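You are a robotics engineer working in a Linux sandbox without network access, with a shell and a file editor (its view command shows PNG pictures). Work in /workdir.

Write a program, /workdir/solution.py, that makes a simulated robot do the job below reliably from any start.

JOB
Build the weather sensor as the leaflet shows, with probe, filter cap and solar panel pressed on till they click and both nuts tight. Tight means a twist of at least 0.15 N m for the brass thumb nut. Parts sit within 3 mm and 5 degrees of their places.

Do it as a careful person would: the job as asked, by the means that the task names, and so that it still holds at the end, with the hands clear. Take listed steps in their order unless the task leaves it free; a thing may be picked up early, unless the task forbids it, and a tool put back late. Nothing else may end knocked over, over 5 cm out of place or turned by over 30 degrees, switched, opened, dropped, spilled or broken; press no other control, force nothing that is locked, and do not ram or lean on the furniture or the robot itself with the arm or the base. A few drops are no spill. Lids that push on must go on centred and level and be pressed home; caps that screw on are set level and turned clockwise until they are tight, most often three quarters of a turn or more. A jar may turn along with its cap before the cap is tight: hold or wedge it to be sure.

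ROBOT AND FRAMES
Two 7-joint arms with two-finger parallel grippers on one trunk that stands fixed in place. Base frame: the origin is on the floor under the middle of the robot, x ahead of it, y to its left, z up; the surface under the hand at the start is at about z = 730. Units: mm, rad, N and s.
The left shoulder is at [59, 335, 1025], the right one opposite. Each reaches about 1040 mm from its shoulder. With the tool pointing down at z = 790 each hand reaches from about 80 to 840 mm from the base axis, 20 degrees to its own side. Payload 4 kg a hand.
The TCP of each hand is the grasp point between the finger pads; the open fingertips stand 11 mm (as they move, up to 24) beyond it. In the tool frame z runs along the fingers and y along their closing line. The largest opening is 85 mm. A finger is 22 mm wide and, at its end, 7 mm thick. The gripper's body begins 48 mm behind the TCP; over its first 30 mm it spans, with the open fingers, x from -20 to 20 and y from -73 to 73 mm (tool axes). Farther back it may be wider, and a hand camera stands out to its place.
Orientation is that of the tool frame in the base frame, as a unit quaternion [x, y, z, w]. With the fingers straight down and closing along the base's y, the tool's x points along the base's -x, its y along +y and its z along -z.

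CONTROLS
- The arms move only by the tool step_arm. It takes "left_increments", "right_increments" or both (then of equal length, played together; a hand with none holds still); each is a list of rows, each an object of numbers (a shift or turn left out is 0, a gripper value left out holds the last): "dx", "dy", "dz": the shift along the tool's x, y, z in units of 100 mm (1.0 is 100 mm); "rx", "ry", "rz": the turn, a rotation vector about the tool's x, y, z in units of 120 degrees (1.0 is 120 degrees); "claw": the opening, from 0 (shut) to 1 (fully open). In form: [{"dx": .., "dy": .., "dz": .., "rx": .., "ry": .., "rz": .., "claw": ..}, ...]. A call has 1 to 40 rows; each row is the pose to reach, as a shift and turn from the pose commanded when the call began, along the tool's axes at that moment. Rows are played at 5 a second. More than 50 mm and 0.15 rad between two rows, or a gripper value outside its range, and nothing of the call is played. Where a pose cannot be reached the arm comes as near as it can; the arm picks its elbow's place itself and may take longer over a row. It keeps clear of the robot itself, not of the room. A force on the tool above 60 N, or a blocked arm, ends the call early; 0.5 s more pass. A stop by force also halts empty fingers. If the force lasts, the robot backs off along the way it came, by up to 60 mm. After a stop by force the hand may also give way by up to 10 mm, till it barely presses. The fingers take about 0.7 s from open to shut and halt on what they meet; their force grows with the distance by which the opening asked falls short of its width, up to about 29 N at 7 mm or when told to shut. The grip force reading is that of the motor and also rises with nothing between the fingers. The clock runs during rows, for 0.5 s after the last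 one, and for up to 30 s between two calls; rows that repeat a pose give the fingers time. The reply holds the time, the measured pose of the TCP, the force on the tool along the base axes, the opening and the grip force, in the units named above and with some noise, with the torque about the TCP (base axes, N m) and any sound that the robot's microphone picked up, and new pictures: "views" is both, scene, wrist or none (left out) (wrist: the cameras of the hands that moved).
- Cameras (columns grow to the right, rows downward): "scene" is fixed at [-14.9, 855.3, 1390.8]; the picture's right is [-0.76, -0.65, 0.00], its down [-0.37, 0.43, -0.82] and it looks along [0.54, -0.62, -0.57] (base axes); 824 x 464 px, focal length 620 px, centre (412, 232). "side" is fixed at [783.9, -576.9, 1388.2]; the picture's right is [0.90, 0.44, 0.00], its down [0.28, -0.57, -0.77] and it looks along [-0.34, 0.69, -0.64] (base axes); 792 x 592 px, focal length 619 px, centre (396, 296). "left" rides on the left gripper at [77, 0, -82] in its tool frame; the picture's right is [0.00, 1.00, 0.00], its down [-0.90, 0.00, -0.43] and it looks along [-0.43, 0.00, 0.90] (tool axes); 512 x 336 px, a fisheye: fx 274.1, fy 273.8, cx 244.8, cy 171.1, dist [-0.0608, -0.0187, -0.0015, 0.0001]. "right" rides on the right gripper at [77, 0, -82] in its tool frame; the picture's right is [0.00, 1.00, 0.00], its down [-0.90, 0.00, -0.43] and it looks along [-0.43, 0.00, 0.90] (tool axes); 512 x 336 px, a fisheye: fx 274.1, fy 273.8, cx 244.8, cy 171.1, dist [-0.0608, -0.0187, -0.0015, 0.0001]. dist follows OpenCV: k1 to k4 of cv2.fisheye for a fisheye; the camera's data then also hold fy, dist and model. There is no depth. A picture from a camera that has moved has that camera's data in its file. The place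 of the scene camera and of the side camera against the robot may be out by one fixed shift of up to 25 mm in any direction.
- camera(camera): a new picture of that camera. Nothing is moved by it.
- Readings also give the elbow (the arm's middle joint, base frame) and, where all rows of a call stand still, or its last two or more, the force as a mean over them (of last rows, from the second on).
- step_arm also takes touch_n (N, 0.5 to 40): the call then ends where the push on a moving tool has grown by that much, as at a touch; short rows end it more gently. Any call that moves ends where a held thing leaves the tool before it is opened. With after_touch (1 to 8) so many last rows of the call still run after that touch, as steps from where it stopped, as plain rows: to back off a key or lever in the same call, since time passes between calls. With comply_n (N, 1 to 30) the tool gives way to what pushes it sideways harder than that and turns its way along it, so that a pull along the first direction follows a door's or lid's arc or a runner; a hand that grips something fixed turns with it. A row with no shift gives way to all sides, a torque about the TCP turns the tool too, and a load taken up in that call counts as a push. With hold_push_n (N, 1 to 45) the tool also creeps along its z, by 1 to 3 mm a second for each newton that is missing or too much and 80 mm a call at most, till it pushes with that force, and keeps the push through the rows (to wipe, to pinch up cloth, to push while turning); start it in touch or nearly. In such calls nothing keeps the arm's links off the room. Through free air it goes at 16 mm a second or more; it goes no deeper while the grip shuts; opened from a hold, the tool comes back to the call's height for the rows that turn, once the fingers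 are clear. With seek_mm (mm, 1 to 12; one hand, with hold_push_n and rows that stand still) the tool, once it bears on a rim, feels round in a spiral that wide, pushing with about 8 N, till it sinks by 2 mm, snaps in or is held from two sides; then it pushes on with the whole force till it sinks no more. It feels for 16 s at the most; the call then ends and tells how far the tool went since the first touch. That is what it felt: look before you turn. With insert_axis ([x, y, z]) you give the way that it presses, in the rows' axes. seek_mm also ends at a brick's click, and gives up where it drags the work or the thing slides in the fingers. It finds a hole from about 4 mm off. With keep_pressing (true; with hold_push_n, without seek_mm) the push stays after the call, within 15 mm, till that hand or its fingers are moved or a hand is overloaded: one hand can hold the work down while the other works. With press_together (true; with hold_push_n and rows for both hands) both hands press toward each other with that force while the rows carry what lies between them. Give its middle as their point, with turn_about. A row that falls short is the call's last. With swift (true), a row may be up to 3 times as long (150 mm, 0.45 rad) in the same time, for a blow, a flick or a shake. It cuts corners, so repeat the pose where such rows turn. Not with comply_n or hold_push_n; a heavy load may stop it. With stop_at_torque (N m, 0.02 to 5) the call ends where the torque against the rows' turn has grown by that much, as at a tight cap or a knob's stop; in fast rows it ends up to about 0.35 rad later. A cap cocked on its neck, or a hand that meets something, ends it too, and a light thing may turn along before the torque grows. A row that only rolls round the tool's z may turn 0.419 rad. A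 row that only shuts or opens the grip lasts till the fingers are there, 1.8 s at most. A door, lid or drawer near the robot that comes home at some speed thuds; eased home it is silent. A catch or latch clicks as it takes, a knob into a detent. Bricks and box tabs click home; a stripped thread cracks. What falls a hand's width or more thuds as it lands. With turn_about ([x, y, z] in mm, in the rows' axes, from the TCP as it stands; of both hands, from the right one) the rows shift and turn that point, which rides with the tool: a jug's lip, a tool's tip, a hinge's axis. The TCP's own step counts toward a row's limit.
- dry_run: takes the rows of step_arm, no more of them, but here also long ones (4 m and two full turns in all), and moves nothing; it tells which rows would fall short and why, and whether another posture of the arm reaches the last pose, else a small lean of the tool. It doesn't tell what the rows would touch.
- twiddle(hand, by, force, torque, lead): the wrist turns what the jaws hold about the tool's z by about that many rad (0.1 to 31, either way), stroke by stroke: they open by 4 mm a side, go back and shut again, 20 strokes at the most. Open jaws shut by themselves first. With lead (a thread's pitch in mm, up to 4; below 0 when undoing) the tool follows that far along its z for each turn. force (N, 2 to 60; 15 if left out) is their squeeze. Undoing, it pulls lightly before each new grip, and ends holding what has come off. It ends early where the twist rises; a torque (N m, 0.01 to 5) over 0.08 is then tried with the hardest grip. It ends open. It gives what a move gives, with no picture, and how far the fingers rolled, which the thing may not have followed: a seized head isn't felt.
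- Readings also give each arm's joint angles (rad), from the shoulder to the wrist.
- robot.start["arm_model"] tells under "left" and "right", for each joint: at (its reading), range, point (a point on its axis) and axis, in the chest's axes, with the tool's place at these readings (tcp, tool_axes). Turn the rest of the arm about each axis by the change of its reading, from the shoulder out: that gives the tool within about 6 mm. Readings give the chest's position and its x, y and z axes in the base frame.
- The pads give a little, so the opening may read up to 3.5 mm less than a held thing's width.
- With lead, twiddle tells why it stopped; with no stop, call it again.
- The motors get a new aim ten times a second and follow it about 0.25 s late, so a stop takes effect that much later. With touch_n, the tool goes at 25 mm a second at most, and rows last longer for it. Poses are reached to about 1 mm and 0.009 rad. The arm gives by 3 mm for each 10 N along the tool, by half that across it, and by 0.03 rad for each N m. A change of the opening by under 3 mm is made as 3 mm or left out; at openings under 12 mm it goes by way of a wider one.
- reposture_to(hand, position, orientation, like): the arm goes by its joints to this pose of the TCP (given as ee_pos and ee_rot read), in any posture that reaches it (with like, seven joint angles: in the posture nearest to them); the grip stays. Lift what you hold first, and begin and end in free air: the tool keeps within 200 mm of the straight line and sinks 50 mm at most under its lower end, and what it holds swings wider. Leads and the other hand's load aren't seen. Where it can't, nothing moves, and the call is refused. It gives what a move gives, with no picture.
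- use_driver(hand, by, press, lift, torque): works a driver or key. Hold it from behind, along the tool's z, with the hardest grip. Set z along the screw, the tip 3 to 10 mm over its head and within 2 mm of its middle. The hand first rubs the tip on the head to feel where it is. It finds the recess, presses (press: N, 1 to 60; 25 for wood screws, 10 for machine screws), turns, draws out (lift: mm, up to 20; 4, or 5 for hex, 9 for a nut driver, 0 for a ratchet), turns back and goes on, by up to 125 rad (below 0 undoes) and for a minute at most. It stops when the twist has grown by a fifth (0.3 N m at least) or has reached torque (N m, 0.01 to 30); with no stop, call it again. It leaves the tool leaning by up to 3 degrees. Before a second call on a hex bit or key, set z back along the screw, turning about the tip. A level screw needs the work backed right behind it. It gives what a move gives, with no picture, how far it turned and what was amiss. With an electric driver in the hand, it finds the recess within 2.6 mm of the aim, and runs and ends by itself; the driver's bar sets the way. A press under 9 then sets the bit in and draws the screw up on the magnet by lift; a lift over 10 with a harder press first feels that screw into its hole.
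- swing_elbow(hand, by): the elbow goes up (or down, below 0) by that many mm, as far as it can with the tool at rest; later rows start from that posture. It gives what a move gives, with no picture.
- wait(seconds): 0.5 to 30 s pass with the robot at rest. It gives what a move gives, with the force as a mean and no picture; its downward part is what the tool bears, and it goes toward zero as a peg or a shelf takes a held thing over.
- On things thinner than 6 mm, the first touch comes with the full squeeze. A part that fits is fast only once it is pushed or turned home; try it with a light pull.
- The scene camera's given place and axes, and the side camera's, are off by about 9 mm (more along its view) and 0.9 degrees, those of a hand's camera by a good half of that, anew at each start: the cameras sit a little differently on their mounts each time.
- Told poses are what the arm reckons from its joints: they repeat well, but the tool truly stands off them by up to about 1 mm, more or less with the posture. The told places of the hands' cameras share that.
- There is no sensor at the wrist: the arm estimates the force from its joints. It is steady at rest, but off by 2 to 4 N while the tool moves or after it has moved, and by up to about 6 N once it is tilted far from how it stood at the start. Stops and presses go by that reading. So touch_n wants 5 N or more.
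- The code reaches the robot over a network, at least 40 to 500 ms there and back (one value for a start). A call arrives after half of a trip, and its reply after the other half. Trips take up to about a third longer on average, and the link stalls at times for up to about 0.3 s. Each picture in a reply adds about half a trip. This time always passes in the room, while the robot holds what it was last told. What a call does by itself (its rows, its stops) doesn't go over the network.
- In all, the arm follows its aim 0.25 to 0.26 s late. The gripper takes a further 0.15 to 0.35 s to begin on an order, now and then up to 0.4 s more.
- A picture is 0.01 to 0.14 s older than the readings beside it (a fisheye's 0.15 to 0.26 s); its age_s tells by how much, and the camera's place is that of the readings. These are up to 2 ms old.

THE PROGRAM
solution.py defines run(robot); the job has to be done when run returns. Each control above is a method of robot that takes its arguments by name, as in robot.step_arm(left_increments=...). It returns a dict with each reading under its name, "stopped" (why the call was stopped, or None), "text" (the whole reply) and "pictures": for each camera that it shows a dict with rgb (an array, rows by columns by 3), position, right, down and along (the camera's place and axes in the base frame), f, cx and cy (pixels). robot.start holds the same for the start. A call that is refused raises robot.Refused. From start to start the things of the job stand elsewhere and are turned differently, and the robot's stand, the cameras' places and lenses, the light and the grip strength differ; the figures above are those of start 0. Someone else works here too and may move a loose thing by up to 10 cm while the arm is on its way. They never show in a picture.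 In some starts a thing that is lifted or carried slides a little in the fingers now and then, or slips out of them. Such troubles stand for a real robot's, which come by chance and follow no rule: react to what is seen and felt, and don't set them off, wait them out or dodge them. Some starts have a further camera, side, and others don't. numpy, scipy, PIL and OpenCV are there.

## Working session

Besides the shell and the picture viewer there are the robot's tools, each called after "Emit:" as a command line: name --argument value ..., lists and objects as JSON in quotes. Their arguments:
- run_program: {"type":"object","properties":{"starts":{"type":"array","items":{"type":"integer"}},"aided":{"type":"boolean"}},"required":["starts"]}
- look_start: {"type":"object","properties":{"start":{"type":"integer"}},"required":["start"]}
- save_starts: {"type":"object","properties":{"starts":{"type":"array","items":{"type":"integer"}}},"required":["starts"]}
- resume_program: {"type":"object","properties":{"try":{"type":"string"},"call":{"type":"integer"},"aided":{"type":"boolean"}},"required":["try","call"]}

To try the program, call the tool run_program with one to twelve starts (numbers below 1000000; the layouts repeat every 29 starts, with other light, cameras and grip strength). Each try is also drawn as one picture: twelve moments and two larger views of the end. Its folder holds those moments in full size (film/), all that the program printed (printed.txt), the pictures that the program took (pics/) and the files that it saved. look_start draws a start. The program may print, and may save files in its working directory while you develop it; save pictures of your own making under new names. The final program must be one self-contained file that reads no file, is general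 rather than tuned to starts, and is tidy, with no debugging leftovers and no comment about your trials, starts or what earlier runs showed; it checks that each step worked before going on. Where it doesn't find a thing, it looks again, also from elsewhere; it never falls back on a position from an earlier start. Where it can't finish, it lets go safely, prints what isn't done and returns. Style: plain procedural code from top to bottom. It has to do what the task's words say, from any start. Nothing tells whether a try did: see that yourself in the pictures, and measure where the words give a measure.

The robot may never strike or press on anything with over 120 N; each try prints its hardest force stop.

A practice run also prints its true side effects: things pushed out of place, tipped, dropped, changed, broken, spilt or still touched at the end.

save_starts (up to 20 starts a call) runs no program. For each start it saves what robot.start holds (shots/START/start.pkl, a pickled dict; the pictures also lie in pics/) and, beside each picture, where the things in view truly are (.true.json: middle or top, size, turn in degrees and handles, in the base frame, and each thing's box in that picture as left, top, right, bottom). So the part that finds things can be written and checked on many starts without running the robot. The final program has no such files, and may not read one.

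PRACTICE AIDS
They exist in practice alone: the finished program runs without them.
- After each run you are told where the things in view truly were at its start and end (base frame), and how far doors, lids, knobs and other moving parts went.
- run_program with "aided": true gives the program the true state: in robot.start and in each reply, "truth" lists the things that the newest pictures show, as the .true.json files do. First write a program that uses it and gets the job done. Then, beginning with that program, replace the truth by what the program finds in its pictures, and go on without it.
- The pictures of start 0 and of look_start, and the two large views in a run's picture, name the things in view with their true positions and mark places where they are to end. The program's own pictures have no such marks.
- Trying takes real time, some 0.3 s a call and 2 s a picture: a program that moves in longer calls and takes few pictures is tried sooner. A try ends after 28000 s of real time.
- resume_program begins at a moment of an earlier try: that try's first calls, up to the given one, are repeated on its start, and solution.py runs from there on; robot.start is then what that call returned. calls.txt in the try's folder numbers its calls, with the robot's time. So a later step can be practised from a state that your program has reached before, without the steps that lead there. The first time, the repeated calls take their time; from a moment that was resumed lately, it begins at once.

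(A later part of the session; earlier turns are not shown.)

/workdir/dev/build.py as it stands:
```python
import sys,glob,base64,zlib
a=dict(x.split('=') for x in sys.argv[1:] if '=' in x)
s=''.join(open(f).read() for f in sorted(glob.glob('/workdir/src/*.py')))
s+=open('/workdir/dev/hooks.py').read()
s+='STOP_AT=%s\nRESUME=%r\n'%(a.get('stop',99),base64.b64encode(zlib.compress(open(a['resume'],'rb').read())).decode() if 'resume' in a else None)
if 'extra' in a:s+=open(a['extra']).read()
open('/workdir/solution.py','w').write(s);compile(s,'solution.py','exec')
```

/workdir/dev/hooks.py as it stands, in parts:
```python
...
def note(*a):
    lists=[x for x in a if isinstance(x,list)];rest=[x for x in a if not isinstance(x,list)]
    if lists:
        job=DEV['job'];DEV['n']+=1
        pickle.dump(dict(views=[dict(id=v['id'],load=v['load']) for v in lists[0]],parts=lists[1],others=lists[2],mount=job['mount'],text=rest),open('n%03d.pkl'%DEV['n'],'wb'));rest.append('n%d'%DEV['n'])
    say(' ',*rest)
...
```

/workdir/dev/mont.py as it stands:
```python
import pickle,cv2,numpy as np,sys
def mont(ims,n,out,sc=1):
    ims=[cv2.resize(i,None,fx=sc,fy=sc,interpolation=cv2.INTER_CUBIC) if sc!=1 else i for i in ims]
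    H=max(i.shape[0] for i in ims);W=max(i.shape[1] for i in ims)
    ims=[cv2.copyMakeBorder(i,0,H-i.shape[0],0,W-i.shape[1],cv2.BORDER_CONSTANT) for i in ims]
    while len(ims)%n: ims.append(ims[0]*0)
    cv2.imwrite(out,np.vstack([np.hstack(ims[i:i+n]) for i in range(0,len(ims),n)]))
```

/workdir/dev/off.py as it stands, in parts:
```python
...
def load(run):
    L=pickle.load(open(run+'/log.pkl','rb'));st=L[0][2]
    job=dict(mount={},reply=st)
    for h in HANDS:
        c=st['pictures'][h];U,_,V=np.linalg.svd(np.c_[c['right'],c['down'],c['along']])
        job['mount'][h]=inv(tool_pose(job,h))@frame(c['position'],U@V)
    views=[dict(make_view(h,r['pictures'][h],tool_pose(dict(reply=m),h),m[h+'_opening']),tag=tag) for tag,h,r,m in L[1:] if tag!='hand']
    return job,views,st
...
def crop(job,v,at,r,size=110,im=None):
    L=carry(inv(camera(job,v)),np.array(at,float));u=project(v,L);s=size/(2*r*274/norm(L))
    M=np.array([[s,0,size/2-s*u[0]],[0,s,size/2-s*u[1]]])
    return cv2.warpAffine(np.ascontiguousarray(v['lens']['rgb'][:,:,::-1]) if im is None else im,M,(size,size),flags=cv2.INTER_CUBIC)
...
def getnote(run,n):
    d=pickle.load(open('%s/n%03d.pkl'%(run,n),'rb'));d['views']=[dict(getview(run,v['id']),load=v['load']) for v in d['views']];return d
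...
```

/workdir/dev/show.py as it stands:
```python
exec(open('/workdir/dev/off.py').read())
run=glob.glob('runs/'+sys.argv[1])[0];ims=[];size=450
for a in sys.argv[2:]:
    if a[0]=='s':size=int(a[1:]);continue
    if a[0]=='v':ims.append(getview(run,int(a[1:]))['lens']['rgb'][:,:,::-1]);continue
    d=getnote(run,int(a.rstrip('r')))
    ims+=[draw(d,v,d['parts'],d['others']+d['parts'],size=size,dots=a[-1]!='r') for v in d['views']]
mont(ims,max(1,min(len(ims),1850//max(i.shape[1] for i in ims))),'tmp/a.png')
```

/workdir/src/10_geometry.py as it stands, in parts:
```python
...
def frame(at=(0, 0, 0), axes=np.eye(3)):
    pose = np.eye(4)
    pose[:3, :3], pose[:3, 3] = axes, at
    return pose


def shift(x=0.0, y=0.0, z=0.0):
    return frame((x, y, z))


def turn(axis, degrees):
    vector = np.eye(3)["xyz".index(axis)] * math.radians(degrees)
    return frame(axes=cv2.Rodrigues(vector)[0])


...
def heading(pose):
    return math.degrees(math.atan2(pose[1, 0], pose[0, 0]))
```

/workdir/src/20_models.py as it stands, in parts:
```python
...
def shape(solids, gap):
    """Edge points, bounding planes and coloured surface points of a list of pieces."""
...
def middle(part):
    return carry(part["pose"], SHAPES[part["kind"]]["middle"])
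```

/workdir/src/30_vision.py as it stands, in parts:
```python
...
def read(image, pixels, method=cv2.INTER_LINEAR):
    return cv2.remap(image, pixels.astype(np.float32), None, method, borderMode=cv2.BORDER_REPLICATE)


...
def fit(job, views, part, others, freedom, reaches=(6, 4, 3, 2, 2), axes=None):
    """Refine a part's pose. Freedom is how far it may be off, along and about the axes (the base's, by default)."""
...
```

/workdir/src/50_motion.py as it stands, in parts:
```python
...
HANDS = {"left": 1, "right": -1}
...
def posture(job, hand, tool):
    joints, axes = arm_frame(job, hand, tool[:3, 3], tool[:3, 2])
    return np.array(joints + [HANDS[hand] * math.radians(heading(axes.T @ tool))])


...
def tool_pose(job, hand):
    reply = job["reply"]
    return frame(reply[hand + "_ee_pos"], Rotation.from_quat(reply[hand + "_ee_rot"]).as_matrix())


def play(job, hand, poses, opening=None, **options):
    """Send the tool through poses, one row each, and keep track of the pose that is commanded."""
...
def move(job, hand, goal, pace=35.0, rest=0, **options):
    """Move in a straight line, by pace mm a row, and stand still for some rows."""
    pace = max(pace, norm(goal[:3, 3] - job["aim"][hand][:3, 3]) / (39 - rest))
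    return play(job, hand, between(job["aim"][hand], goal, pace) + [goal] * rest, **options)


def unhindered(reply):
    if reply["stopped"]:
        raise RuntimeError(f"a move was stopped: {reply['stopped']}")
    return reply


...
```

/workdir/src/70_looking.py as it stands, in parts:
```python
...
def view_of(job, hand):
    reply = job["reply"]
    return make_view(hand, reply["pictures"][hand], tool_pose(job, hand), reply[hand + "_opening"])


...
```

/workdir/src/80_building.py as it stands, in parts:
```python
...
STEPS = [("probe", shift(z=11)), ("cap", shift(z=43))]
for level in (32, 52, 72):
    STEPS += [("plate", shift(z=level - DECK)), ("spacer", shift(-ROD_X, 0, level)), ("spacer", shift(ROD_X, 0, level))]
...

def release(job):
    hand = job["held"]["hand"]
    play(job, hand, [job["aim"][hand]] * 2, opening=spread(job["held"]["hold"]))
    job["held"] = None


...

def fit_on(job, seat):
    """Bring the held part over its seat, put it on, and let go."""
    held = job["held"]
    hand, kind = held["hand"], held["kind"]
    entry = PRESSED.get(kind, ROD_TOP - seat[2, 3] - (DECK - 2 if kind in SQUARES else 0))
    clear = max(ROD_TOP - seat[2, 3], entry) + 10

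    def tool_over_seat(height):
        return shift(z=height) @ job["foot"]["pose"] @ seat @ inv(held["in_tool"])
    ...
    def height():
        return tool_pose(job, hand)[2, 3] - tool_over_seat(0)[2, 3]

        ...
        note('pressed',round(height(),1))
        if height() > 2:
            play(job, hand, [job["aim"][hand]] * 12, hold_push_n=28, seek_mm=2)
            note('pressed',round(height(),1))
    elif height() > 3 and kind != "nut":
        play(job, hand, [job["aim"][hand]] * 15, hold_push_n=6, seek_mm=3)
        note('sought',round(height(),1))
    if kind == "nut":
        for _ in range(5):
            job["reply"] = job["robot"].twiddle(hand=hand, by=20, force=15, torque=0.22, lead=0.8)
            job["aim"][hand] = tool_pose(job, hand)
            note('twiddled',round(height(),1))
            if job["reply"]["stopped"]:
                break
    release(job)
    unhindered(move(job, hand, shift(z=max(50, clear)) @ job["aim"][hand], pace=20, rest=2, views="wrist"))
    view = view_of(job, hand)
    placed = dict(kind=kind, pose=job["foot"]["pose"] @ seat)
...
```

View /workdir/tmp/a.png

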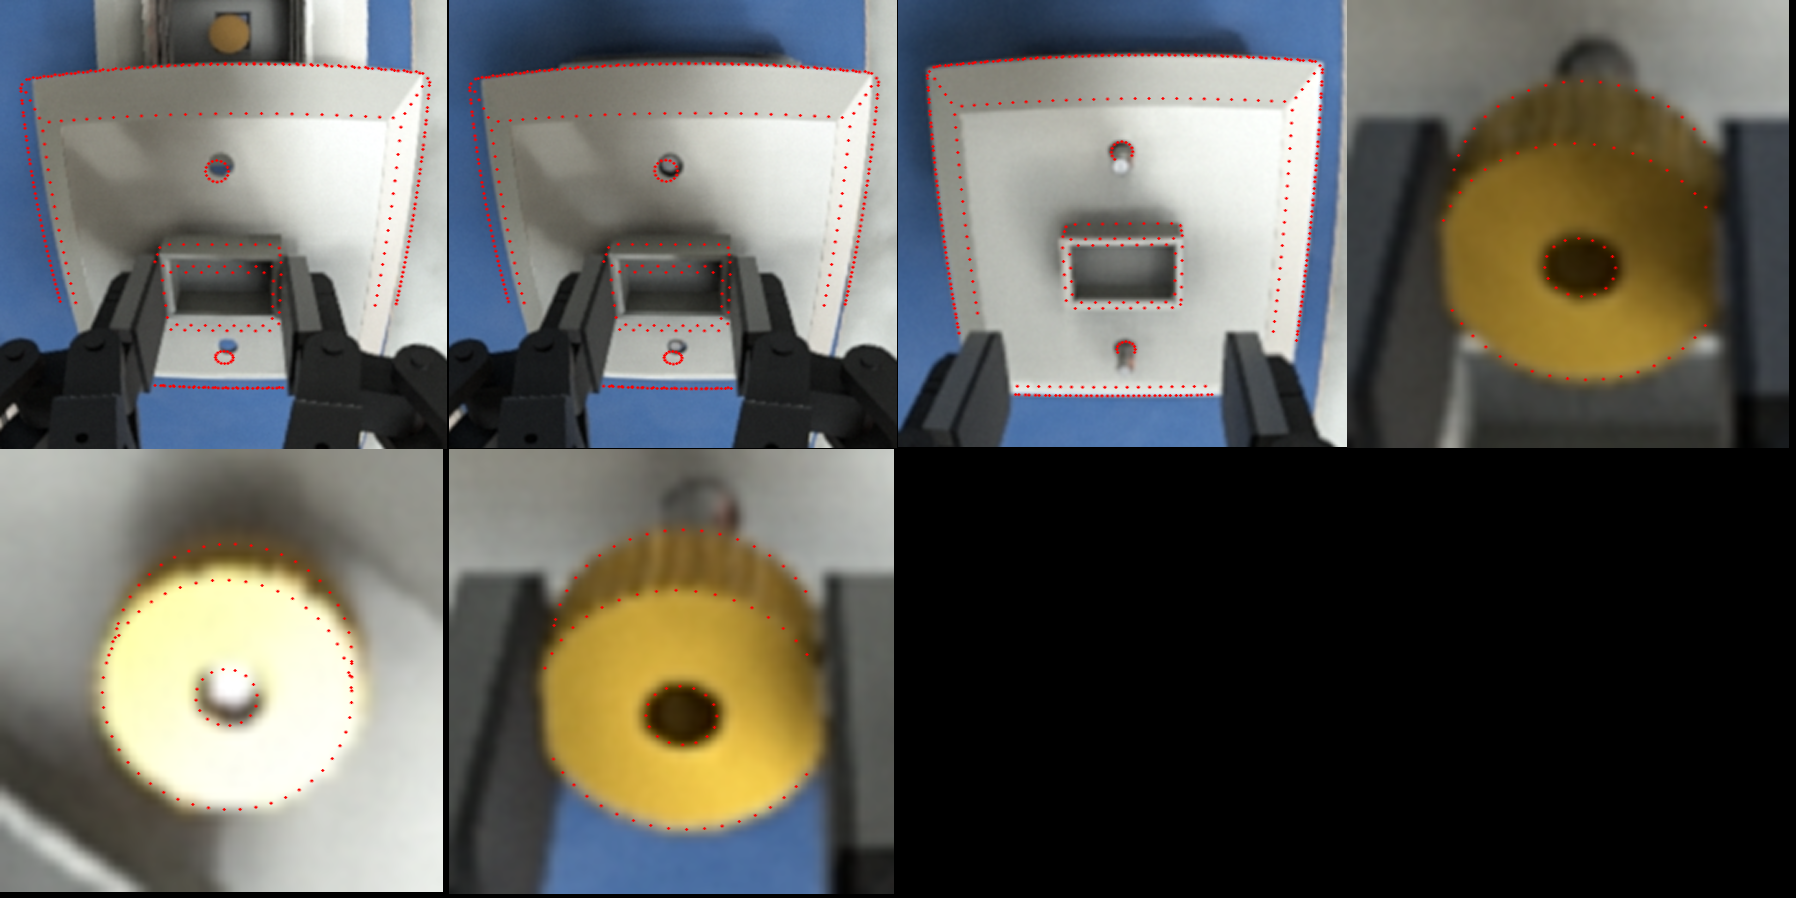

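```bash
cd /workdir && ls runs/008_start4 | grep -v "pkl$"; ls runs/008_start4/film runs/008_start4/pics | tail -n 40 | tr '\n' ' '; cat runs/008_start4/printed.txt | tail -n 5; f=$(ls runs/008_start4/pics/*true* 2>/dev/null | tail -n 1); echo $f; python - <<'E'
import glob,json
fs=sorted(glob.glob('/workdir/runs/008_start4/**/*.json',recursive=True))
print(len(fs),fs[-3:])
t=json.load(open('/workdir/shots/4/pics/000_scene.true.json')) if glob.glob('/workdir/shots/4/pics/000_scene.true.json') else None
print(json.dumps(t)[:1800])
E
```

```text
calls.txt
film
film.png
log.txt
pics
printed.txt
solution.py
394_right.json 394_right.png 396_right.json 396_right.png 400_left.json 400_left.png 405_right.json 405_right.png 407_right.json 407_right.png 412_left.json 412_left.png 417_right.json 417_right.png 419_right.json 419_right.png 423_left.json 423_left.png 428_right.json 428_right.png 431_right.json 431_right.png 435_left.json 435_left.png 440_right.json 440_right.png 442_right.json 442_right.png 446_left.json 446_left.png 451_right.json 451_right.png 454_right.json 454_right.png 458_left.json 458_left.png 463_right.json 463_right.png 465_right.json 465_right.png END riders 14 t 1094.5 real 1993

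106 ['/workdir/runs/008_start4/pics/458_left.json', '/workdir/runs/008_start4/pics/463_right.json', '/workdir/runs/008_start4/pics/465_right.json']
{"time_s": 0.0, "things": [{"name": "shield foot", "centre": [563.0, 185.0, 794.0], "size": [116.0, 116.0, 106.0], "yaw": -90.0, "tilt": 0, "foot_top_z": [741.0, 847.0], "box": [339, 207, 409, 276]}, {"name": "louvre plate", "centre": [563.0, 360.0, 752.0], "size": [112.0, 112.0, 22.0], "yaw": -87.0, "tilt": 0, "foot_top_z": [741.0, 763.0], "box": [412, 175, 482, 241]}, {"name": "louvre spacer", "centre": [471.0, 123.0, 750.0], "size": [13.0, 12.0, 18.0], "yaw": -154.0, "tilt": 0, "foot_top_z": [741.0, 759.0], "box": [326, 211, 333, 219]}, {"name": "louvre spacer", "centre": [646.0, 188.0, 750.0], "size": [13.0, 12.0, 18.0], "yaw": 82.0, "tilt": 0, "foot_top_z": [741.0, 759.0], "box": [389, 270, 395, 278]}, {"name": "louvre plate", "centre": [465.0, 512.0, 752.0], "size": [112.0, 112.0, 22.0], "yaw": 96.0, "tilt": 0, "foot_top_z": [741.0, 763.0], "box": [452, 112, 521, 175]}, {"name": "louvre spacer", "centre": [561.0, 85.0, 750.0], "size": [13.0, 12.0, 18.0], "yaw": 67.0, "tilt": 0, "foot_top_z": [741.0, 759.0], "box": [327, 255, 334, 263]}, {"name": "louvre spacer", "centre": [565.0, 36.0, 750.0], "size": [13.0, 12.0, 18.0], "yaw": -72.0, "tilt": 0, "foot_top_z": [741.0, 759.0], "box": [306, 267, 313, 275]}, {"name": "louvre plate", "centre": [678.0, 553.0, 752.0], "size": [112.0, 112.0, 22.0], "yaw": 160.0, "tilt": 0, "foot_top_z": [741.0, 763.0], "box": [520, 190, 580, 243]}, {"name": "louvre spacer", "centre": [524.0, 36.0, 750.0], "size": [13.0, 12.0, 18.0], "yaw": 116.0, "tilt": 0, "foot_top_z": [741.0, 759.0], "box": [298, 250, 306, 258]}, {"name": "louvre spacer", "centre": [526.0, -75.0, 750.0], "size": [13.0, 12.0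, 18.0], "yaw": 110.0, "tilt": 0, "foot_top_z": [741.0, 759.0], "box": [248, 274, 257, 281]}, {"name": "shield roof", "centre": [700.0, 27.0, 754.0]
```

```bash
cd /workdir && python dev/show.py 008_start4 97 98 98r s400 && cp tmp/a.png tmp/b.png && python dev/show.py 008_start24 6 6r 7 7r s400 && python -c "
import cv2,numpy as np
a=cv2.imread('tmp/a.png');b=cv2.imread('tmp/b.png');w=max(a.shape[1],b.shape[1])
p=lambda x:np.pad(x,((0,0),(0,w-x.shape[1]),(0,0)))
cv2.imwrite('tmp/a.png',np.vstack([p(b),p(a)]))"; sed -f dev/short.sed runs/008_start2/log.txt | cut -c1-250 | head -n 50
```

```text
stock [('roof', 0, 0.72), ('plate', 0, 0.86), ('plate', 0, 0.83), ('plate', 0, 0.82), ('panel', 0, 0.62), ('nut', 0, 0.79), ('nut', 0, 0.7), ('cap', 0, 0.77), ('probe', 0, 0.63), ('spacer', 0, 0.75), ('spacer', 0, 0.74), ('spacer', 0, 0.73), ('spacer
STEP 0 probe call 38 t 100.6 real 235
 PLAN probe [446. 285. 752.] left seat lean 0 cost 3.2
 inspect probe score 0.58 moved [-0.9 -0.8 -0. -0. 0. 81.8] n1
 PLAN probe [446. 284. 752.] left seat lean 0 cost 0.3
 inspect probe score 0.64 moved [ 1.5 -0.4 0. -0. -0. -80.8] n2
 PLAN probe [446. 285. 752.] left seat lean 0 cost 3.2
 inspect probe score 0.54 moved [-0.4 -1.3 -0. -0. 0. 78.8] n3
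 PLAN probe [446. 284. 752.] left seat lean 0 cost 0.3
 inspect probe score 0.65 moved [ 1.3 -0.5 -0. -0. -0. -79.3] n4
 PLAN probe [446. 285. 752.] left seat lean 0 cost 3.2
 inspect probe score 0.60 moved [-0.7 -1. -0. -0. -0. 1.4] n5
 grasp 15.6 [-0.26 -0.12 -0.24 0.15 -0.11 0.06]
 grip 0.43 [-0.06 0.28 0.01 0.03 -0.41 1.28] n6
 foot 0.65 [-0.28 -0.45 0.02 -0. 0. 0.02] n7
 grip 0.25 [-0. -0.06 0. 0.21 0.1 -0.14] n8
 foot 0.58 [0.7 0.15 0.05 0.02 0. 0.07] n9
 ! 65 step_arm t208.9 STOP r6 touch F [0.8, 1.1, 0.7] T [-0.04, 0.17, 0.3] op 15.6
 entered 7.6 of 9
 ! 66 step_arm t212.2 heard: snap F [-1.0, 1.8, 18.3] T [0.04, 0.17, 0.35] op 15.6
 pressed -0.6
 foot 0.66 [-0.09 -0.22 0.03 0. 0.01 -0. ] n10
 placed 0.43 [-0.1 -0.14 -0.2 -0.14 -0.18 -0.15] n11
STEP 1 cap call 68 t 216.8 real 358
 PLAN cap [ 572. -183. 751.] right stand lean 0 cost 0.0
 inspect cap score 0.77 moved [-0. -0.2 0. 0. -0. 0. ] n12
 grasp 15.6 [-0.3 0.33 0.48 -0.08 -0.24 0.13]
 PLAN cap [511. -85. 751.] left seat lean 0 cost 1.1
 inspect cap score 0.75 moved [-0.2 1.6 0. 0. -0. 0.4] n13
 grasp 15.6 [0.32 0.58 0.25 0.06 0.1 0.22]
 grip 0.65 [-0.61 0.27 -0.03 -0.02 0.84 -0. ] n14
 foot 0.65 [-0.38 0.06 0.06 -0.01 -0. -0.11] n15
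 grip 0.56 [-0.21 -0.06 -0.02 -0.02 0.43 0. ] n16
 foot 0.63 [0.14 0.15 0.04 0. 0. 0.02] n17
 ! 97 step_arm t278.5 STOP r6 touch F [-0.4, 0.4, 0.6] T [-0.04, 0.13, 0.21] op 15.6
 entered 10.6 of 12
 ! 98 step_arm t281.7 heard: snap F [-2.0, 0.2, 17.3] T [0.12, 0.14, 0.26] op 15.6
 pressed -5.3
 foot 0.68 [0.26 0.14 0.05 0. 0. 0.13] n18
 placed 0.74 [-0.12 -0.08 1.01 -0.65 -0.52 0. ] n19
STEP 2 plate call 100 t 285.8 real 443
 PLAN plate [663. 257. 752.] left seat lean 0 cost 1.0
 inspect plate score 0.86 moved [ 0.5 0.5 0.2 -0. -0. -0. ] n20
 grasp 60.7 [-0.2 -0.21 0.01 -0.08 -0.17 0.03]
 grip 0.67 [ 0.2 0.31 -0.09 0.04 0.11 -0.03] n21
 foot 0.63 [-0.33 0.1 0.03 0.01 0. -0.2 ] n22
 grip 0.67 [-0.03 0.02 0. 0. -0.01 -0.03] n23
 ! 113 step_arm t311.2 STOP r2 the held thing left the tool F [0.3, -0.4, 1.0] T [0.19, 0.15, 0.27] op 49.9
Traceback (most recent call last):
 File "solution.py", line 1238, in run
```

View /workdir/tmp/a.png

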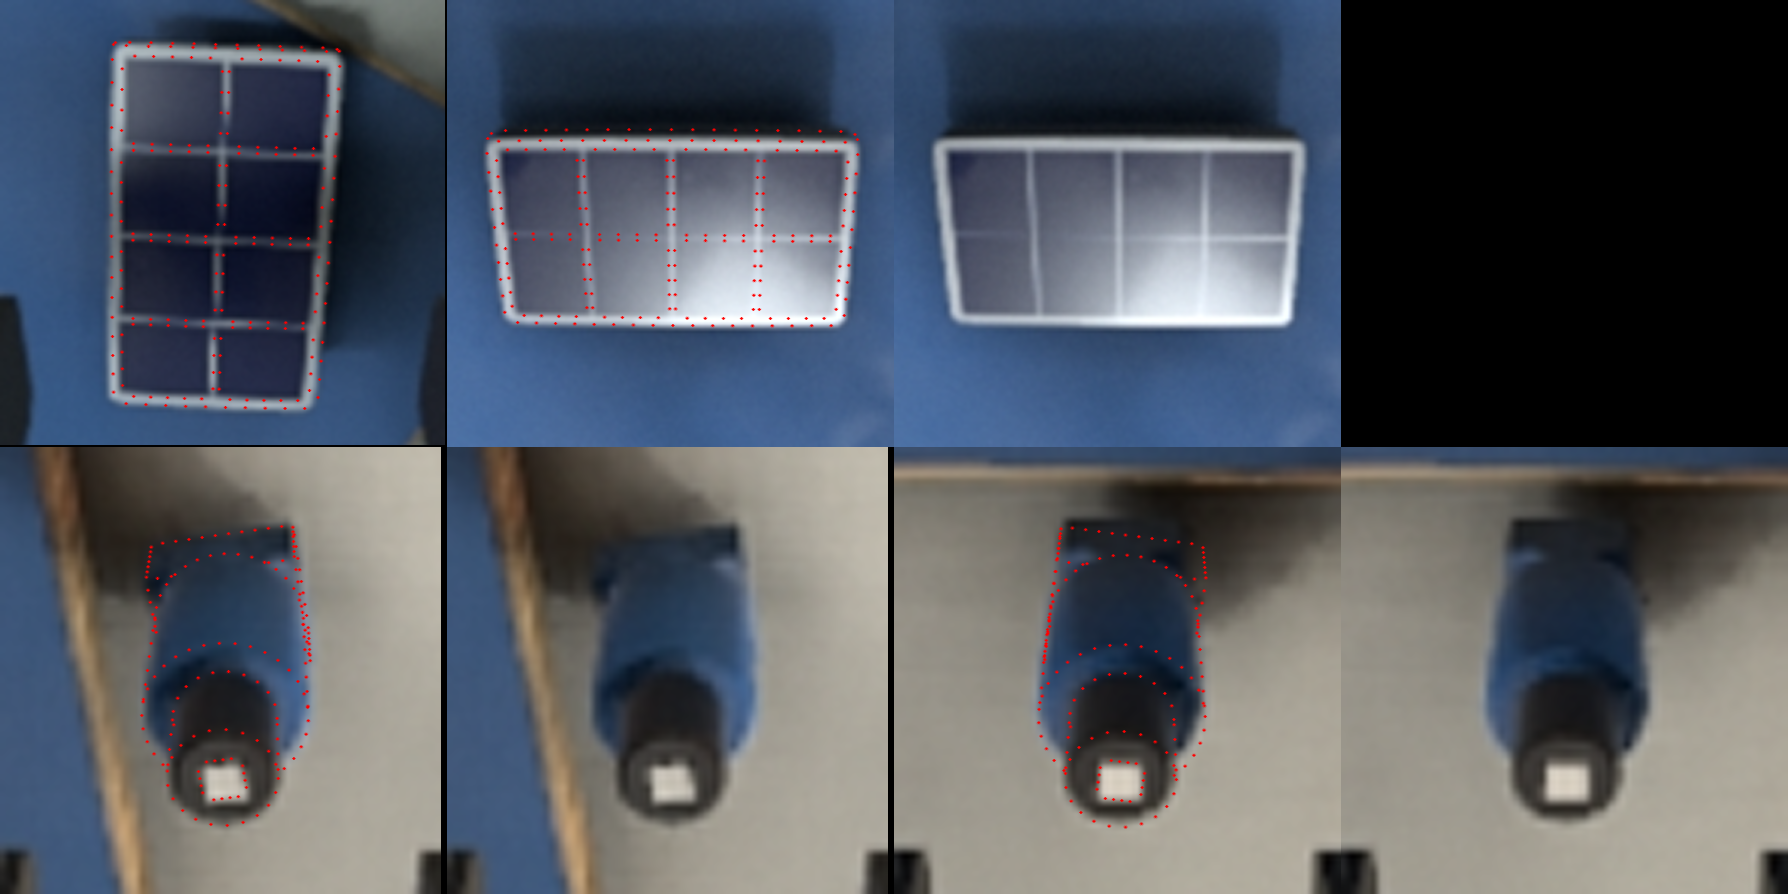

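```bash
cd /workdir && python - <<'E'
import re
p='src/80_building.py';s=open(p).read()
s=s.replace("for level in (32, 52, 72):","for level in (32.5, 53, 73.5):").replace("92","94")
old=s[s.index('        for _ in range(5):\n            job["reply"] = job["robot"].twiddle'):s.index('    release(job)\n    unhindered(move(job, hand, shift(z=max(50')]
s=s.replace(old,'        tighten(job, height)\n')
s=s.replace('def fit_on(job, seat):','''def tighten(job, height):
    hand = job["held"]["hand"]
    sign = HANDS[hand]

    def roll():
        return sign * posture(job, hand, job["aim"][hand])[6]

    def rolled(by, pace, start):
        count = max(1, math.ceil(abs(by) / pace))
        return [start @ turn("z", math.degrees(by * (i + 1) / count)) for i in range(count)]

    across = roll() + math.radians(heading(inv(job["foot"]["pose"]) @ job["aim"][hand]))
    first = min((across + k * math.pi for k in range(-3, 3)), key=lambda r: abs(r + math.pi / 2))
    first, last = max(first - 0.4, -2.85), min(first + math.pi + 0.4, 2.85)
    note('rolls',roll(),first,last)
    for stroke in range(14):
        r0=job["reply"][hand+"_joint angles"][6]
        reply = play(job, hand, rolled(last - roll(), 0.25, job["aim"][hand]), hold_push_n=8, stop_at_torque=0.3)
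        note('stroke',stroke,round(height(),2),r0,reply[hand+"_joint angles"][6],reply[hand+'_force'],reply[hand+'_wrist_torque'],tool_pose(job,hand)[:3,3])
        if reply["stopped"]:
            break
        here = job["aim"][hand]
        here = shift(z=tool_pose(job, hand)[2, 3] - here[2, 3]) @ here
        back = rolled(first - roll(), 0.4, shift(z=9) @ here)
        reply=play(job, hand, [job["aim"][hand], here, shift(z=9) @ here, shift(z=9) @ here] + back + [back[-1], shift(z=-9) @ back[-1]]+[shift(z=-9) @ back[-1]], opening=31, views="wrist")
        note('back',round(height(),2),reply[hand+'_force'],reply[hand+'_wrist_torque'],[(t['name'],t['centre'],t['yaw'],{k:v for k,v in t.items() if k not in('name','centre','yaw','size','box')}) for t in reply.get('truth',[]) if t['name'] in('brass thumb nut','shield roof')])
        view_of(job,hand)
        reply=play(job, hand, [job["aim"][hand]], opening=0)
        note('shut',round(height(),2),reply[hand+'_force'],reply[hand+'_wrist_torque'],reply[hand+'_opening'],reply[hand+'_grip_force'])


def fit_on(job, seat):''')
open(p,'w').write(s)
p='src/20_models.py';s=open(p).read()
open(p,'w').write(s)
E
python dev/build.py stop=13 resume=runs/008_start4/job12.pkl
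```

```text
(no output)
```

Emit:
resume_program --try "008_start4" --call 250 --aided true

```text
start 4: the program ran to its end; ended at 569 s after 16 calls; force stops 0; side effects: weather nut0 is still touched; picture: runs/009_start4/film.png
truly, at the start (base frame, mm): shield foot middle [563.0, 185.0, 794.0], turned -90.0 degrees; louvre plate middle [563.0, 360.0, 752.0], turned -87.0 degrees; louvre spacer middle [471.0, 123.0, 750.0], turned -154.0 degrees; louvre spacer middle [646.0, 188.0, 750.0], turned 82.0 degrees; louvre plate middle [465.0, 512.0, 752.0], turned 96.0 degrees; louvre spacer middle [561.0, 85.0, 750.0], turned 67.0 degrees; louvre spacer middle [565.0, 36.0, 750.0], turned -72.0 degrees; louvre plate middle [678.0, 553.0, 752.0], turned 160.0 degrees; louvre spacer middle [524.0, 36.0, 750.0], turned 116.0 degrees; louvre spacer middle [526.0, -75.0, 750.0], turned 110.0 degrees; shield roof middle [700.0, 27.0, 754.0], turned 2.0 degrees; humidity probe middle [436.0, 294.0, 752.0], turned 125.0 degrees; filter cap middle [432.0, 76.0, 740.0], turned -21.0 degrees; brass thumb nut middle [487.0, -103.0, 748.0], turned 26.0 degrees; brass thumb nut middle [446.0, -105.0, 737.0], turned -167.0 degrees; solar panel middle [741.0, -146.0, 752.0], turned 116.0 degrees
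truly, at the end (base frame, mm): shield foot middle [560.0, 184.0, 794.0], turned -93.0 degrees; louvre plate middle [560.0, 184.0, 771.0], turned -92.0 degrees; louvre spacer middle [558.0, 150.0, 803.0], turned -124.0 degrees; louvre spacer middle [559.0, 150.0, 782.0], turned 51.0 degrees; louvre plate middle [560.0, 185.0, 792.0], turned 88.0 degrees; louvre spacer middle [562.0, 218.0, 782.0], turned 63.0 degrees; louvre spacer middle [561.0, 218.0, 803.0], turned -76.0 degrees; louvre plate middle [560.0, 184.0, 812.0], turned 88.0 degrees; louvre spacer middle [558.0, 150.0, 823.0], turned 112.0 degrees; louvre spacer middle [562.0, 218.0, 823.0], turned 109.0 degrees; shield roof middle [560.0, 183.0, 834.0], turned -92.0 degrees; humidity probe middle [560.0, 184.0, 774.0], turned 87.0 degrees; filter cap middle [560.0, 184.0, 795.0], turned -20.0 degrees; brass thumb nut middle [558.0, 150.0, 848.0], turned -8.0 degrees; brass thumb nut middle [446.0, -105.0, 737.0], turned -167.0 degrees; solar panel middle [741.0, -146.0, 752.0], turned 116.0 degrees
END riders 12 t 568.9 real 756
```

```bash
cd /workdir && sed -f dev/short.sed runs/009_start4/log.txt | cut -c1-420 | grep -v "^ *[~^]"
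```

```text
STEP 12 nut call 250 t 543.3 real 715
 PLAN nut [ 488. -103. 748.] left seat lean 0 cost 1.7
 inspect nut score 0.68 moved [ 0.4 -0.9 0. 0. 0. 5.5] n1
 grasp 22.0 [-0.22 0.05 -0.12 -0.06 -0.25 -0.06]
 grip 0.59 [-0.64 0.26 -0.01 -0. -0.24 0. ] n2
 foot 0.55 [-0.19 0.3 0.02 0. 0. -0.27] n3
 grip 0.64 [-0.05 -0.14 -0.03 -0.01 -0.28 -0. ] n4
 foot 0.43 [-0.24 -0.15 0.02 -0. 0.02 -0.08] n5
 entered 6.1 of 12.0
 ! 265 step_arm t567.7 STOP r3 touch F [2.0, -1.6, 2.1] T [-0.04, 0.18, 0.26] op 22.0
 down 6.1
 rolls 1.2727636628344408 -2.2718388758887724 1.6697537777010205
Traceback (most recent call last):
 File "solution.py", line 1262, in run
 for kind,seat in STEPS[len(job['foot']['riders']):]:install(job,kind,seat)
 File "solution.py", line 1256, in install
 say('STEP',k,kind,'call',DEV['calls'],'t',job['reply']['time'],'real %.0f'%(time.time()-DEV['t0']));return _in(job,kind,seat)
 File "solution.py", line 1199, in install
 fit_on(job, inv(job["foot"]["pose"]) @ way["goal"])
 File "solution.py", line 1171, in fit_on
 tighten(job, height)
 File "solution.py", line 1116, in tighten
 note('stroke',stroke,round(height(),2),r0,reply[hand+"_joint angles"][6],reply[hand+'_force'],reply[hand+'_wrist_torque'],tool_pose(job,hand)[:3,3])
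 File "solution.py", line 1229, in note
 pickle.dump(dict(views=[dict(id=v['id'],load=v['load']) for v in lists[0]],parts=lists[1],others=lists[2],mount=job['mount'],text=rest),open('n%03d.pkl'%DEV['n'],'wb'));rest.append('n%d'%DEV['n'])
TypeError: 'float' object is not subscriptable

END riders 12 t 568.9 real 756
```

```bash
cd /workdir && python - <<'E'
p='dev/hooks.py';s=open(p).read()
s=s.replace("lists=[x for x in a if isinstance(x,list)];rest=[x for x in a if not isinstance(x,list)]","isl=lambda x:isinstance(x,list) and all(isinstance(y,dict) for y in x);lists=[x for x in a if isl(x)];rest=[x for x in a if not isl(x)]").replace("    if lists:\n","    if len(lists)==3:\n")
open(p,'w').write(s)
E
python dev/build.py stop=13 resume=runs/008_start4/job12.pkl
```

```text
(no output)
```

Emit:
resume_program --try "008_start4" --call 250 --aided true

```text
start 4: the program ran to its end; ended at 596 s after 24 calls; force stops 0; side effects: none; picture: runs/010_start4/film.png
truly, at the start (base frame, mm): shield foot middle [563.0, 185.0, 794.0], turned -90.0 degrees; louvre plate middle [563.0, 360.0, 752.0], turned -87.0 degrees; louvre spacer middle [471.0, 123.0, 750.0], turned -154.0 degrees; louvre spacer middle [646.0, 188.0, 750.0], turned 82.0 degrees; louvre plate middle [465.0, 512.0, 752.0], turned 96.0 degrees; louvre spacer middle [561.0, 85.0, 750.0], turned 67.0 degrees; louvre spacer middle [565.0, 36.0, 750.0], turned -72.0 degrees; louvre plate middle [678.0, 553.0, 752.0], turned 160.0 degrees; louvre spacer middle [524.0, 36.0, 750.0], turned 116.0 degrees; louvre spacer middle [526.0, -75.0, 750.0], turned 110.0 degrees; shield roof middle [700.0, 27.0, 754.0], turned 2.0 degrees; humidity probe middle [436.0, 294.0, 752.0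], turned 125.0 degrees; filter cap middle [432.0, 76.0, 740.0], turned -21.0 degrees; brass thumb nut middle [487.0, -103.0, 748.0], turned 26.0 degrees; brass thumb nut middle [446.0, -105.0, 737.0], turned -167.0 degrees; solar panel middle [741.0, -146.0, 752.0], turned 116.0 degrees
truly, at the end (base frame, mm): shield foot middle [559.0, 183.0, 794.0], turned -94.0 degrees; louvre plate middle [559.0, 183.0, 771.0], turned -94.0 degrees; louvre plate middle [559.0, 184.0, 792.0], turned 87.0 degrees; louvre plate middle [558.0, 183.0, 812.0], turned 87.0 degrees; shield roof middle [559.0, 184.0, 834.0], turned -95.0 degrees; brass thumb nut middle [556.0, 149.0, 847.0], turned 55.0 degrees; brass thumb nut middle [446.0, -105.0, 737.0], turned -167.0 degrees; solar panel middle [741.0, -146.0, 752.0], turned 116.0 degrees; blue project board middle [621.0, 185.0, 735.0], turned -90.0 degrees; teal t-shirt middle [901.0, 82.0, 774.0], its own corners (two of the hem, then the upper outer ends) [[995.0, 90.0, 733.0], [891.0, 64.0, 732.0], [982.0, 211.0, 742.0], [970.0, 23.0, 731.0]], the middle of its top edge [791.0, 114.0, 735.0], 12% lying open
END riders 13 t 595.5 real 130
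```

```bash
cd /workdir && sed -f dev/short.sed runs/010_start4/log.txt | cut -c1-420 | grep -v "^ *[~^]" | tail -n +9
```

```text
 entered 5.7 of 12.0
 ! 265 step_arm t567.0 STOP r3 touch F [1.6, -1.0, 0.6] T [-0.12, 0.21, 0.2] op 22.8
 down 5.7
 rolls 1.2807117406715693 -2.2605004992829185 1.6810921543068749
 stroke 0 5.64 1.26 1.588 [0.5, -1.5, 8.8] [0.05, 0.63, 0.17] [558.3 150. 871.1]
 back 2.14 [-0.3, 0.0, 0.9] [-0.21, -0.06, 0.22] [('shield roof', [560.0, 183.0, 834.0], -92.0, {'tilt': 0, 'foot_top_z': [821.0, 847.0]}), ('brass thumb nut', [558.0, 150.0, 848.0], 5.0, {'tilt': 0, 'foot_top_z': [841.0, 855.0]}), ('brass thumb nut', [446.0, -105.0, 737.0], -167.0, {'tilt': 0, 'foot_top_z': [730.0, 744.0]})]
 shut 2.34 [-2.5, -1.0, 1.6] [-0.07, -0.07, 0.17] 22.0 30.8
 stroke 1 1.24 -1.457 1.963 [-0.9, -1.4, 5.5] [-0.04, 0.3, 0.11] [558.3 150. 866.7]
 back -2.76 [2.2, -1.6, 1.6] [0.13, 0.28, 0.18] [('shield roof', [560.0, 183.0, 834.0], -92.0, {'tilt': 0, 'foot_top_z': [821.0, 847.0]}), ('brass thumb nut', [558.0, 150.0, 847.0], 138.0, {'tilt': 0, 'foot_top_z': [840.0, 854.0]}), ('brass thumb nut', [446.0, -105.0, 737.0], -167.0, {'tilt': 0, 'foot_top_z': [730.0, 744.0]})]
 shut -2.56 [1.4, -1.5, 1.7] [0.1, 0.22, 0.12] 22.4 31.1
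 ! 272 step_arm t592.6 STOP r8 the torque grew by the amount asked F [2.7, -1.3, 0.3] T [0.12, 0.4, 0.15] op 21.7
 stroke 2 -2.86 -1.452 0.007 [2.7, -1.3, 0.3] [0.12, 0.4, 0.15] [558.2 149.7 862.6]
 foot 0.54 [ 0.83 1.33 -0.01 0.04 -0.01 -1.95] n6
 placed 0.73 [ 0.91 -2.17 5.27 0.25 0.61 0. ] n7
END riders 13 t 595.5 real 130
```

```bash
cd /workdir && python - <<'E'
p='src/80_building.py';s=open(p).read()
old=s[s.index("    for stroke in range(14):"):s.index("def fit_on(job, seat):")]
s=s.replace(old,'''    for stroke in range(14):
        here = job["aim"][hand]
        reply = play(job, hand, [here] * 2 + rolled(last - roll(), 0.25, here), hold_push_n=10, stop_at_torque=0.3)
        note('stroke',stroke,round(height(),2),reply[hand+'_force'],reply[hand+'_wrist_torque'],tool_pose(job,hand)[:3,3])
        if reply["stopped"]:
            break
        nut = dict(kind="nut", pose=frame((tool_pose(job, hand) @ job["held"]["in_tool"])[:3, 3]))
        here = job["aim"][hand]
        back = rolled(first - roll(), 0.4, shift(z=13) @ here)
        reply=play(job, hand, [shift(z=2.5) @ here] * 3 + [shift(z=13) @ here] * 2 + back + back[-1:], opening=31, views="wrist")
        job["aim"][hand] = tool_pose(job, hand)
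        view = view_of(job, hand)
        seen = fit(job, [view], nut, [], [1.5, 1.5, 2, 0.002, 0.002, 0.002], (4, 3, 2, 2))
        note('back',[view],[seen],[],round(height(),2),seen['pose'][:3,3].round(2),(seen['pose']-nut['pose'])[:3,3].round(2),[(t['centre'],t['yaw']) for t in reply.get('truth',[]) if t['name'] in('brass thumb nut','shield roof') and t['centre'][2]>800])
        goal = frame(seen["pose"][:3, 3] + job["held"]["hold"]["grip"][:3, 3]) @ turn("z", heading(back[-1])) @ turn("x", 180)
        move(job, hand, goal, rest=1)
        reply=play(job, hand, [job["aim"][hand]], opening=0)
        note('shut',round(height(),2),(tool_pose(job,hand)-goal)[:3,3].round(2),reply[hand+'_force'],reply[hand+'_wrist_torque'],reply[hand+'_opening'],reply[hand+'_grip_force'])


''')
open(p,'w').write(s)
E
python dev/build.py stop=13 resume=runs/008_start4/job12.pkl
```

```text
(no output)
```

Emit:
resume_program --try "008_start4" --call 250 --aided true

```text
start 4: the program ran to its end; ended at 717 s after 58 calls; force stops 0; side effects: none; picture: runs/011_start4/film.png
truly, at the start (base frame, mm): shield foot middle [563.0, 185.0, 794.0], turned -90.0 degrees; louvre plate middle [563.0, 360.0, 752.0], turned -87.0 degrees; louvre spacer middle [471.0, 123.0, 750.0], turned -154.0 degrees; louvre spacer middle [646.0, 188.0, 750.0], turned 82.0 degrees; louvre plate middle [465.0, 512.0, 752.0], turned 96.0 degrees; louvre spacer middle [561.0, 85.0, 750.0], turned 67.0 degrees; louvre spacer middle [565.0, 36.0, 750.0], turned -72.0 degrees; louvre plate middle [678.0, 553.0, 752.0], turned 160.0 degrees; louvre spacer middle [524.0, 36.0, 750.0], turned 116.0 degrees; louvre spacer middle [526.0, -75.0, 750.0], turned 110.0 degrees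; shield roof middle [700.0, 27.0, 754.0], turned 2.0 degrees; humidity probe middle [436.0, 294.0, 752.0], turned 125.0 degrees; filter cap middle [432.0, 76.0, 740.0], turned -21.0 degrees; brass thumb nut middle [487.0, -103.0, 748.0], turned 26.0 degrees; brass thumb nut middle [446.0, -105.0, 737.0], turned -167.0 degrees; solar panel middle [741.0, -146.0, 752.0], turned 116.0 degrees
truly, at the end (base frame, mm): shield foot middle [560.0, 184.0, 794.0], turned -93.0 degrees; louvre plate middle [561.0, 184.0, 771.0], turned -92.0 degrees; louvre plate middle [560.0, 185.0, 792.0], turned 88.0 degrees; louvre plate middle [560.0, 184.0, 812.0], turned 88.0 degrees; shield roof middle [561.0, 183.0, 834.0], turned -93.0 degrees; brass thumb nut middle [559.0, 150.0, 842.0], turned -24.0 degrees; brass thumb nut middle [446.0, -105.0, 737.0], turned -167.0 degrees; solar panel middle [741.0, -146.0, 752.0], turned 116.0 degrees; blue project board middle [621.0, 185.0, 735.0], turned -90.0 degrees; teal t-shirt middle [901.0, 82.0, 774.0], its own corners (two of the hem, then the upper outer ends) [[995.0, 90.0, 733.0], [891.0, 64.0, 732.0], [982.0, 211.0, 742.0], [970.0, 23.0, 731.0]], the middle of its top edge [791.0, 114.0, 735.0], 12% lying open
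END riders 13 t 717.0 real 639
```

```bash
cd /workdir && sed -f dev/short.sed runs/011_start4/log.txt | cut -c1-420 | grep -v "^ *[~^]" | tail -n +9
```

```text
 entered 6.1 of 12.0
 ! 265 step_arm t566.9 STOP r3 touch F [1.3, -0.4, 1.4] T [-0.26, 0.15, 0.16] op 22.4
 down 6.1
 rolls 1.2799228872935875 -2.257923637884297 1.683669015705496
 stroke 0 5.86 [-0.4, -1.2, 10.7] [0.03, 0.16, 0.19] [558.6 150.4 871. ]
 back 13.16 [557.99 152.02 840.83] [-0.33 2.13 0.28] [([560.0, 183.0, 834.0], -92.0), ([558.0, 150.0, 848.0], 0.0)] n6
 shut 6.36 [ 0.11 -0.22 -0.01] [1.8, -1.3, 0.7] [0.13, 0.08, 0.15] 22.0 30.6
 stroke 1 5.56 [-1.3, -2.7, 10.7] [0.01, 0.36, 0.18] [557.7 148.9 870.7]
 back 12.36 [558.75 150. 839.01] [ 1.35 1.47 -1.24] [([560.0, 184.0, 834.0], -93.0), ([558.0, 150.0, 847.0], 135.0)] n7
 shut 5.06 [-0.55 0.4 0.5 ] [1.3, -1.1, 1.8] [0.04, 0.14, 0.2] 22.8 31.5
 stroke 2 4.36 [0.1, 0.9, 9.3] [-0.04, 0.49, 0.15] [558.4 150.5 869.5]
 back 12.06 [558.69 151. 839.3 ] [0.53 0.62 0.25] [([560.0, 184.0, 834.0], -93.0), ([558.0, 150.0, 846.0], -91.0)] n8
 shut 5.46 [-0.69 -0.3 0.62] [1.5, 0.1, 2.0] [-0.07, 0.03, 0.16] 22.8 30.5
 stroke 3 4.46 [-1.3, -1.1, 10.2] [0.15, 0.35, 0.14] [558.2 149.7 869.6]
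 back 12.46 [558.64 150.54 838.52] [ 0.71 1.13 -0.62] [([560.0, 184.0, 834.0], -93.0), ([559.0, 150.0, 846.0], 43.0)] n9
 shut 3.66 [-0.14 0.46 -0.41] [1.1, -0.9, 2.2] [0.0, 0.28, 0.18] 22.4 30.8
 stroke 4 2.56 [-3.5, -1.6, 10.9] [-0.16, 0.13, 0.17] [558.3 149.3 867.7]
 back 10.06 [558.25 151.13 838.41] [0.38 1.99 1.16] [([560.0, 184.0, 834.0], -93.0), ([559.0, 150.0, 845.0], 174.0)] n10
 shut 4.46 [ 0.35 -0.33 0.51] [2.6, 0.1, 1.1] [-0.19, 0.25, 0.17] 22.4 31.0
 stroke 5 3.06 [0.7, -1.1, 8.9] [-0.04, 0.29, 0.09] [558.4 149.3 868.2]
 back 10.66 [558.7 150.7 837.7] [ 0.62 1.5 -0.05] [([560.0, 184.0, 834.0], -93.0), ([559.0, 150.0, 845.0], -46.0)] n11
 shut 3.96 [-0.3 0.2 0.72] [2.1, -0.6, 1.0] [-0.07, 0.7, 0.17] 22.8 30.9
 stroke 6 2.66 [-1.8, -1.9, 8.7] [-0.19, 0.22, 0.06] [558.3 149. 867.8]
 back 10.06 [558.8 150.78 836.52] [ 0.73 1.89 -0.82] [([560.0, 184.0, 834.0], -93.0), ([559.0, 150.0, 844.0], 91.0)] n12
 shut 2.36 [-0.1 -0.28 0.29] [1.4, 0.1, 2.7] [-0.12, 0.23, 0.28] 22.8 30.7
 stroke 7 1.46 [-2.4, -0.9, 8.0] [0.19, 0.2, 0.08] [558.6 149.7 866.6]
 back 9.46 [558.7 150.9 836.28] [0.36 1.4 0.13] [([561.0, 184.0, 834.0], -93.0), ([559.0, 150.0, 843.0], -135.0)] n13
 shut 2.06 [-0.4 0.1 0.23] [0.0, -0.5, 1.8] [-0.15, 0.23, 0.06] 22.4 30.9
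 stroke 8 0.66 [-0.8, -1.9, 8.3] [-0.06, 0.32, 0.2] [558.4 149.6 865.8]
 back 8.56 [559.06 151.01 835.63] [0.92 1.61 0.28] [([561.0, 184.0, 834.0], -93.0), ([559.0, 150.0, 843.0], -5.0)] n14
 shut 1.16 [-0.36 -0.31 -0.01] [0.8, 0.3, 1.2] [-0.2, 0.23, 0.14] 22.4 30.8
 stroke 9 0.06 [-2.5, -2.0, 9.8] [0.14, 0.37, 0.22] [558.4 149.5 865.2]
 back 7.66 [558.47 151.12 835.88] [0.38 1.85 1.13] [([561.0, 184.0, 834.0], -93.0), ([559.0, 150.0, 842.0], 134.0)] n15
 shut 1.66 [ 0.13 -0.22 0.24] [0.8, -1.2, 0.8] [0.12, 0.2, 0.23] 22.8 30.7
 ! 306 step_arm t713.6 STOP r15 the torque grew by the amount asked F [0.5, 0.0, 0.4] T [0.07, 0.16, 0.13] op 22.0
 stroke 10 -0.34 [0.5, 0.0, 0.4] [0.07, 0.16, 0.13] [559.7 149. 864.8]
 foot 0.47 [ 0.45 -0.35 0.01 0.01 -0. -0.26] n16
 placed 0.58 [ 0.19 -1.07 0.13 0.36 0.19 0. ] n17
END riders 13 t 717.0 real 639
```

```bash
cd /workdir && sed -n 300,308p runs/011_start4/calls.txt | tr '\n' ';'; grep -h -A3 "inspect probe" runs/008_start{4,17}/log.txt | cut -c1-120; cat > dev/t20.py <<'E'
exec(open('/workdir/dev/off.py').read())
ims=[]
for run,ns in (('008_start2',(1,2,6)),('008_start4',(1,2)),('008_start17',(1,2)),('008_start24',(1,))):
    for n in ns:
        d=getnote('runs/'+run,n);v=d['views'][-1]
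        ims.append(crop(d,v,middle(d['parts'][0]),22,400))
mont(ims,4,'tmp/a.png')
E
python dev/t20.py
```

```text
300 692.1 s step_arm;301 693.2 s step_arm;302 700.1 s step_arm;303 705.5 s step_arm;304 706.6 s step_arm;305 707.7 s step_arm;306 713.6 s step_arm;307 715.4 s step_arm;308 717.0 s step_arm;  inspect probe score 0.66 moved [ 0.  -0.1 -0.  -0.   0.  79.4] n1
  PLAN probe [436. 294. 752.] left seat lean 0 cost 0.4
  inspect probe score 0.65 moved [ 0.5  0.2 -0.  -0.  -0.  -1.8] n2
  grasp 15.6 [-0.81  0.13  0.55 -0.21 -0.15 -0.11]
  grip 0.46 [ 0.02  0.38  0.03  0.15 -0.24 -0.24] n3
  foot 0.60 [-0.05 -0.15  0.01  0.    0.   -0.16] n4
--
  inspect probe score 0.63 moved [0.3 0.2 0.  0.  0.  1.6] n1
  grasp 15.7 [-0.04 -0.58  0.36 -0.09  0.06  0.18]
  grip 0.52 [-0.09  0.26 -0.    0.13  0.75 -0.18] n2
  foot 0.59 [ 0.31 -0.99  0.02 -0.    0.   -0.17] n3
```

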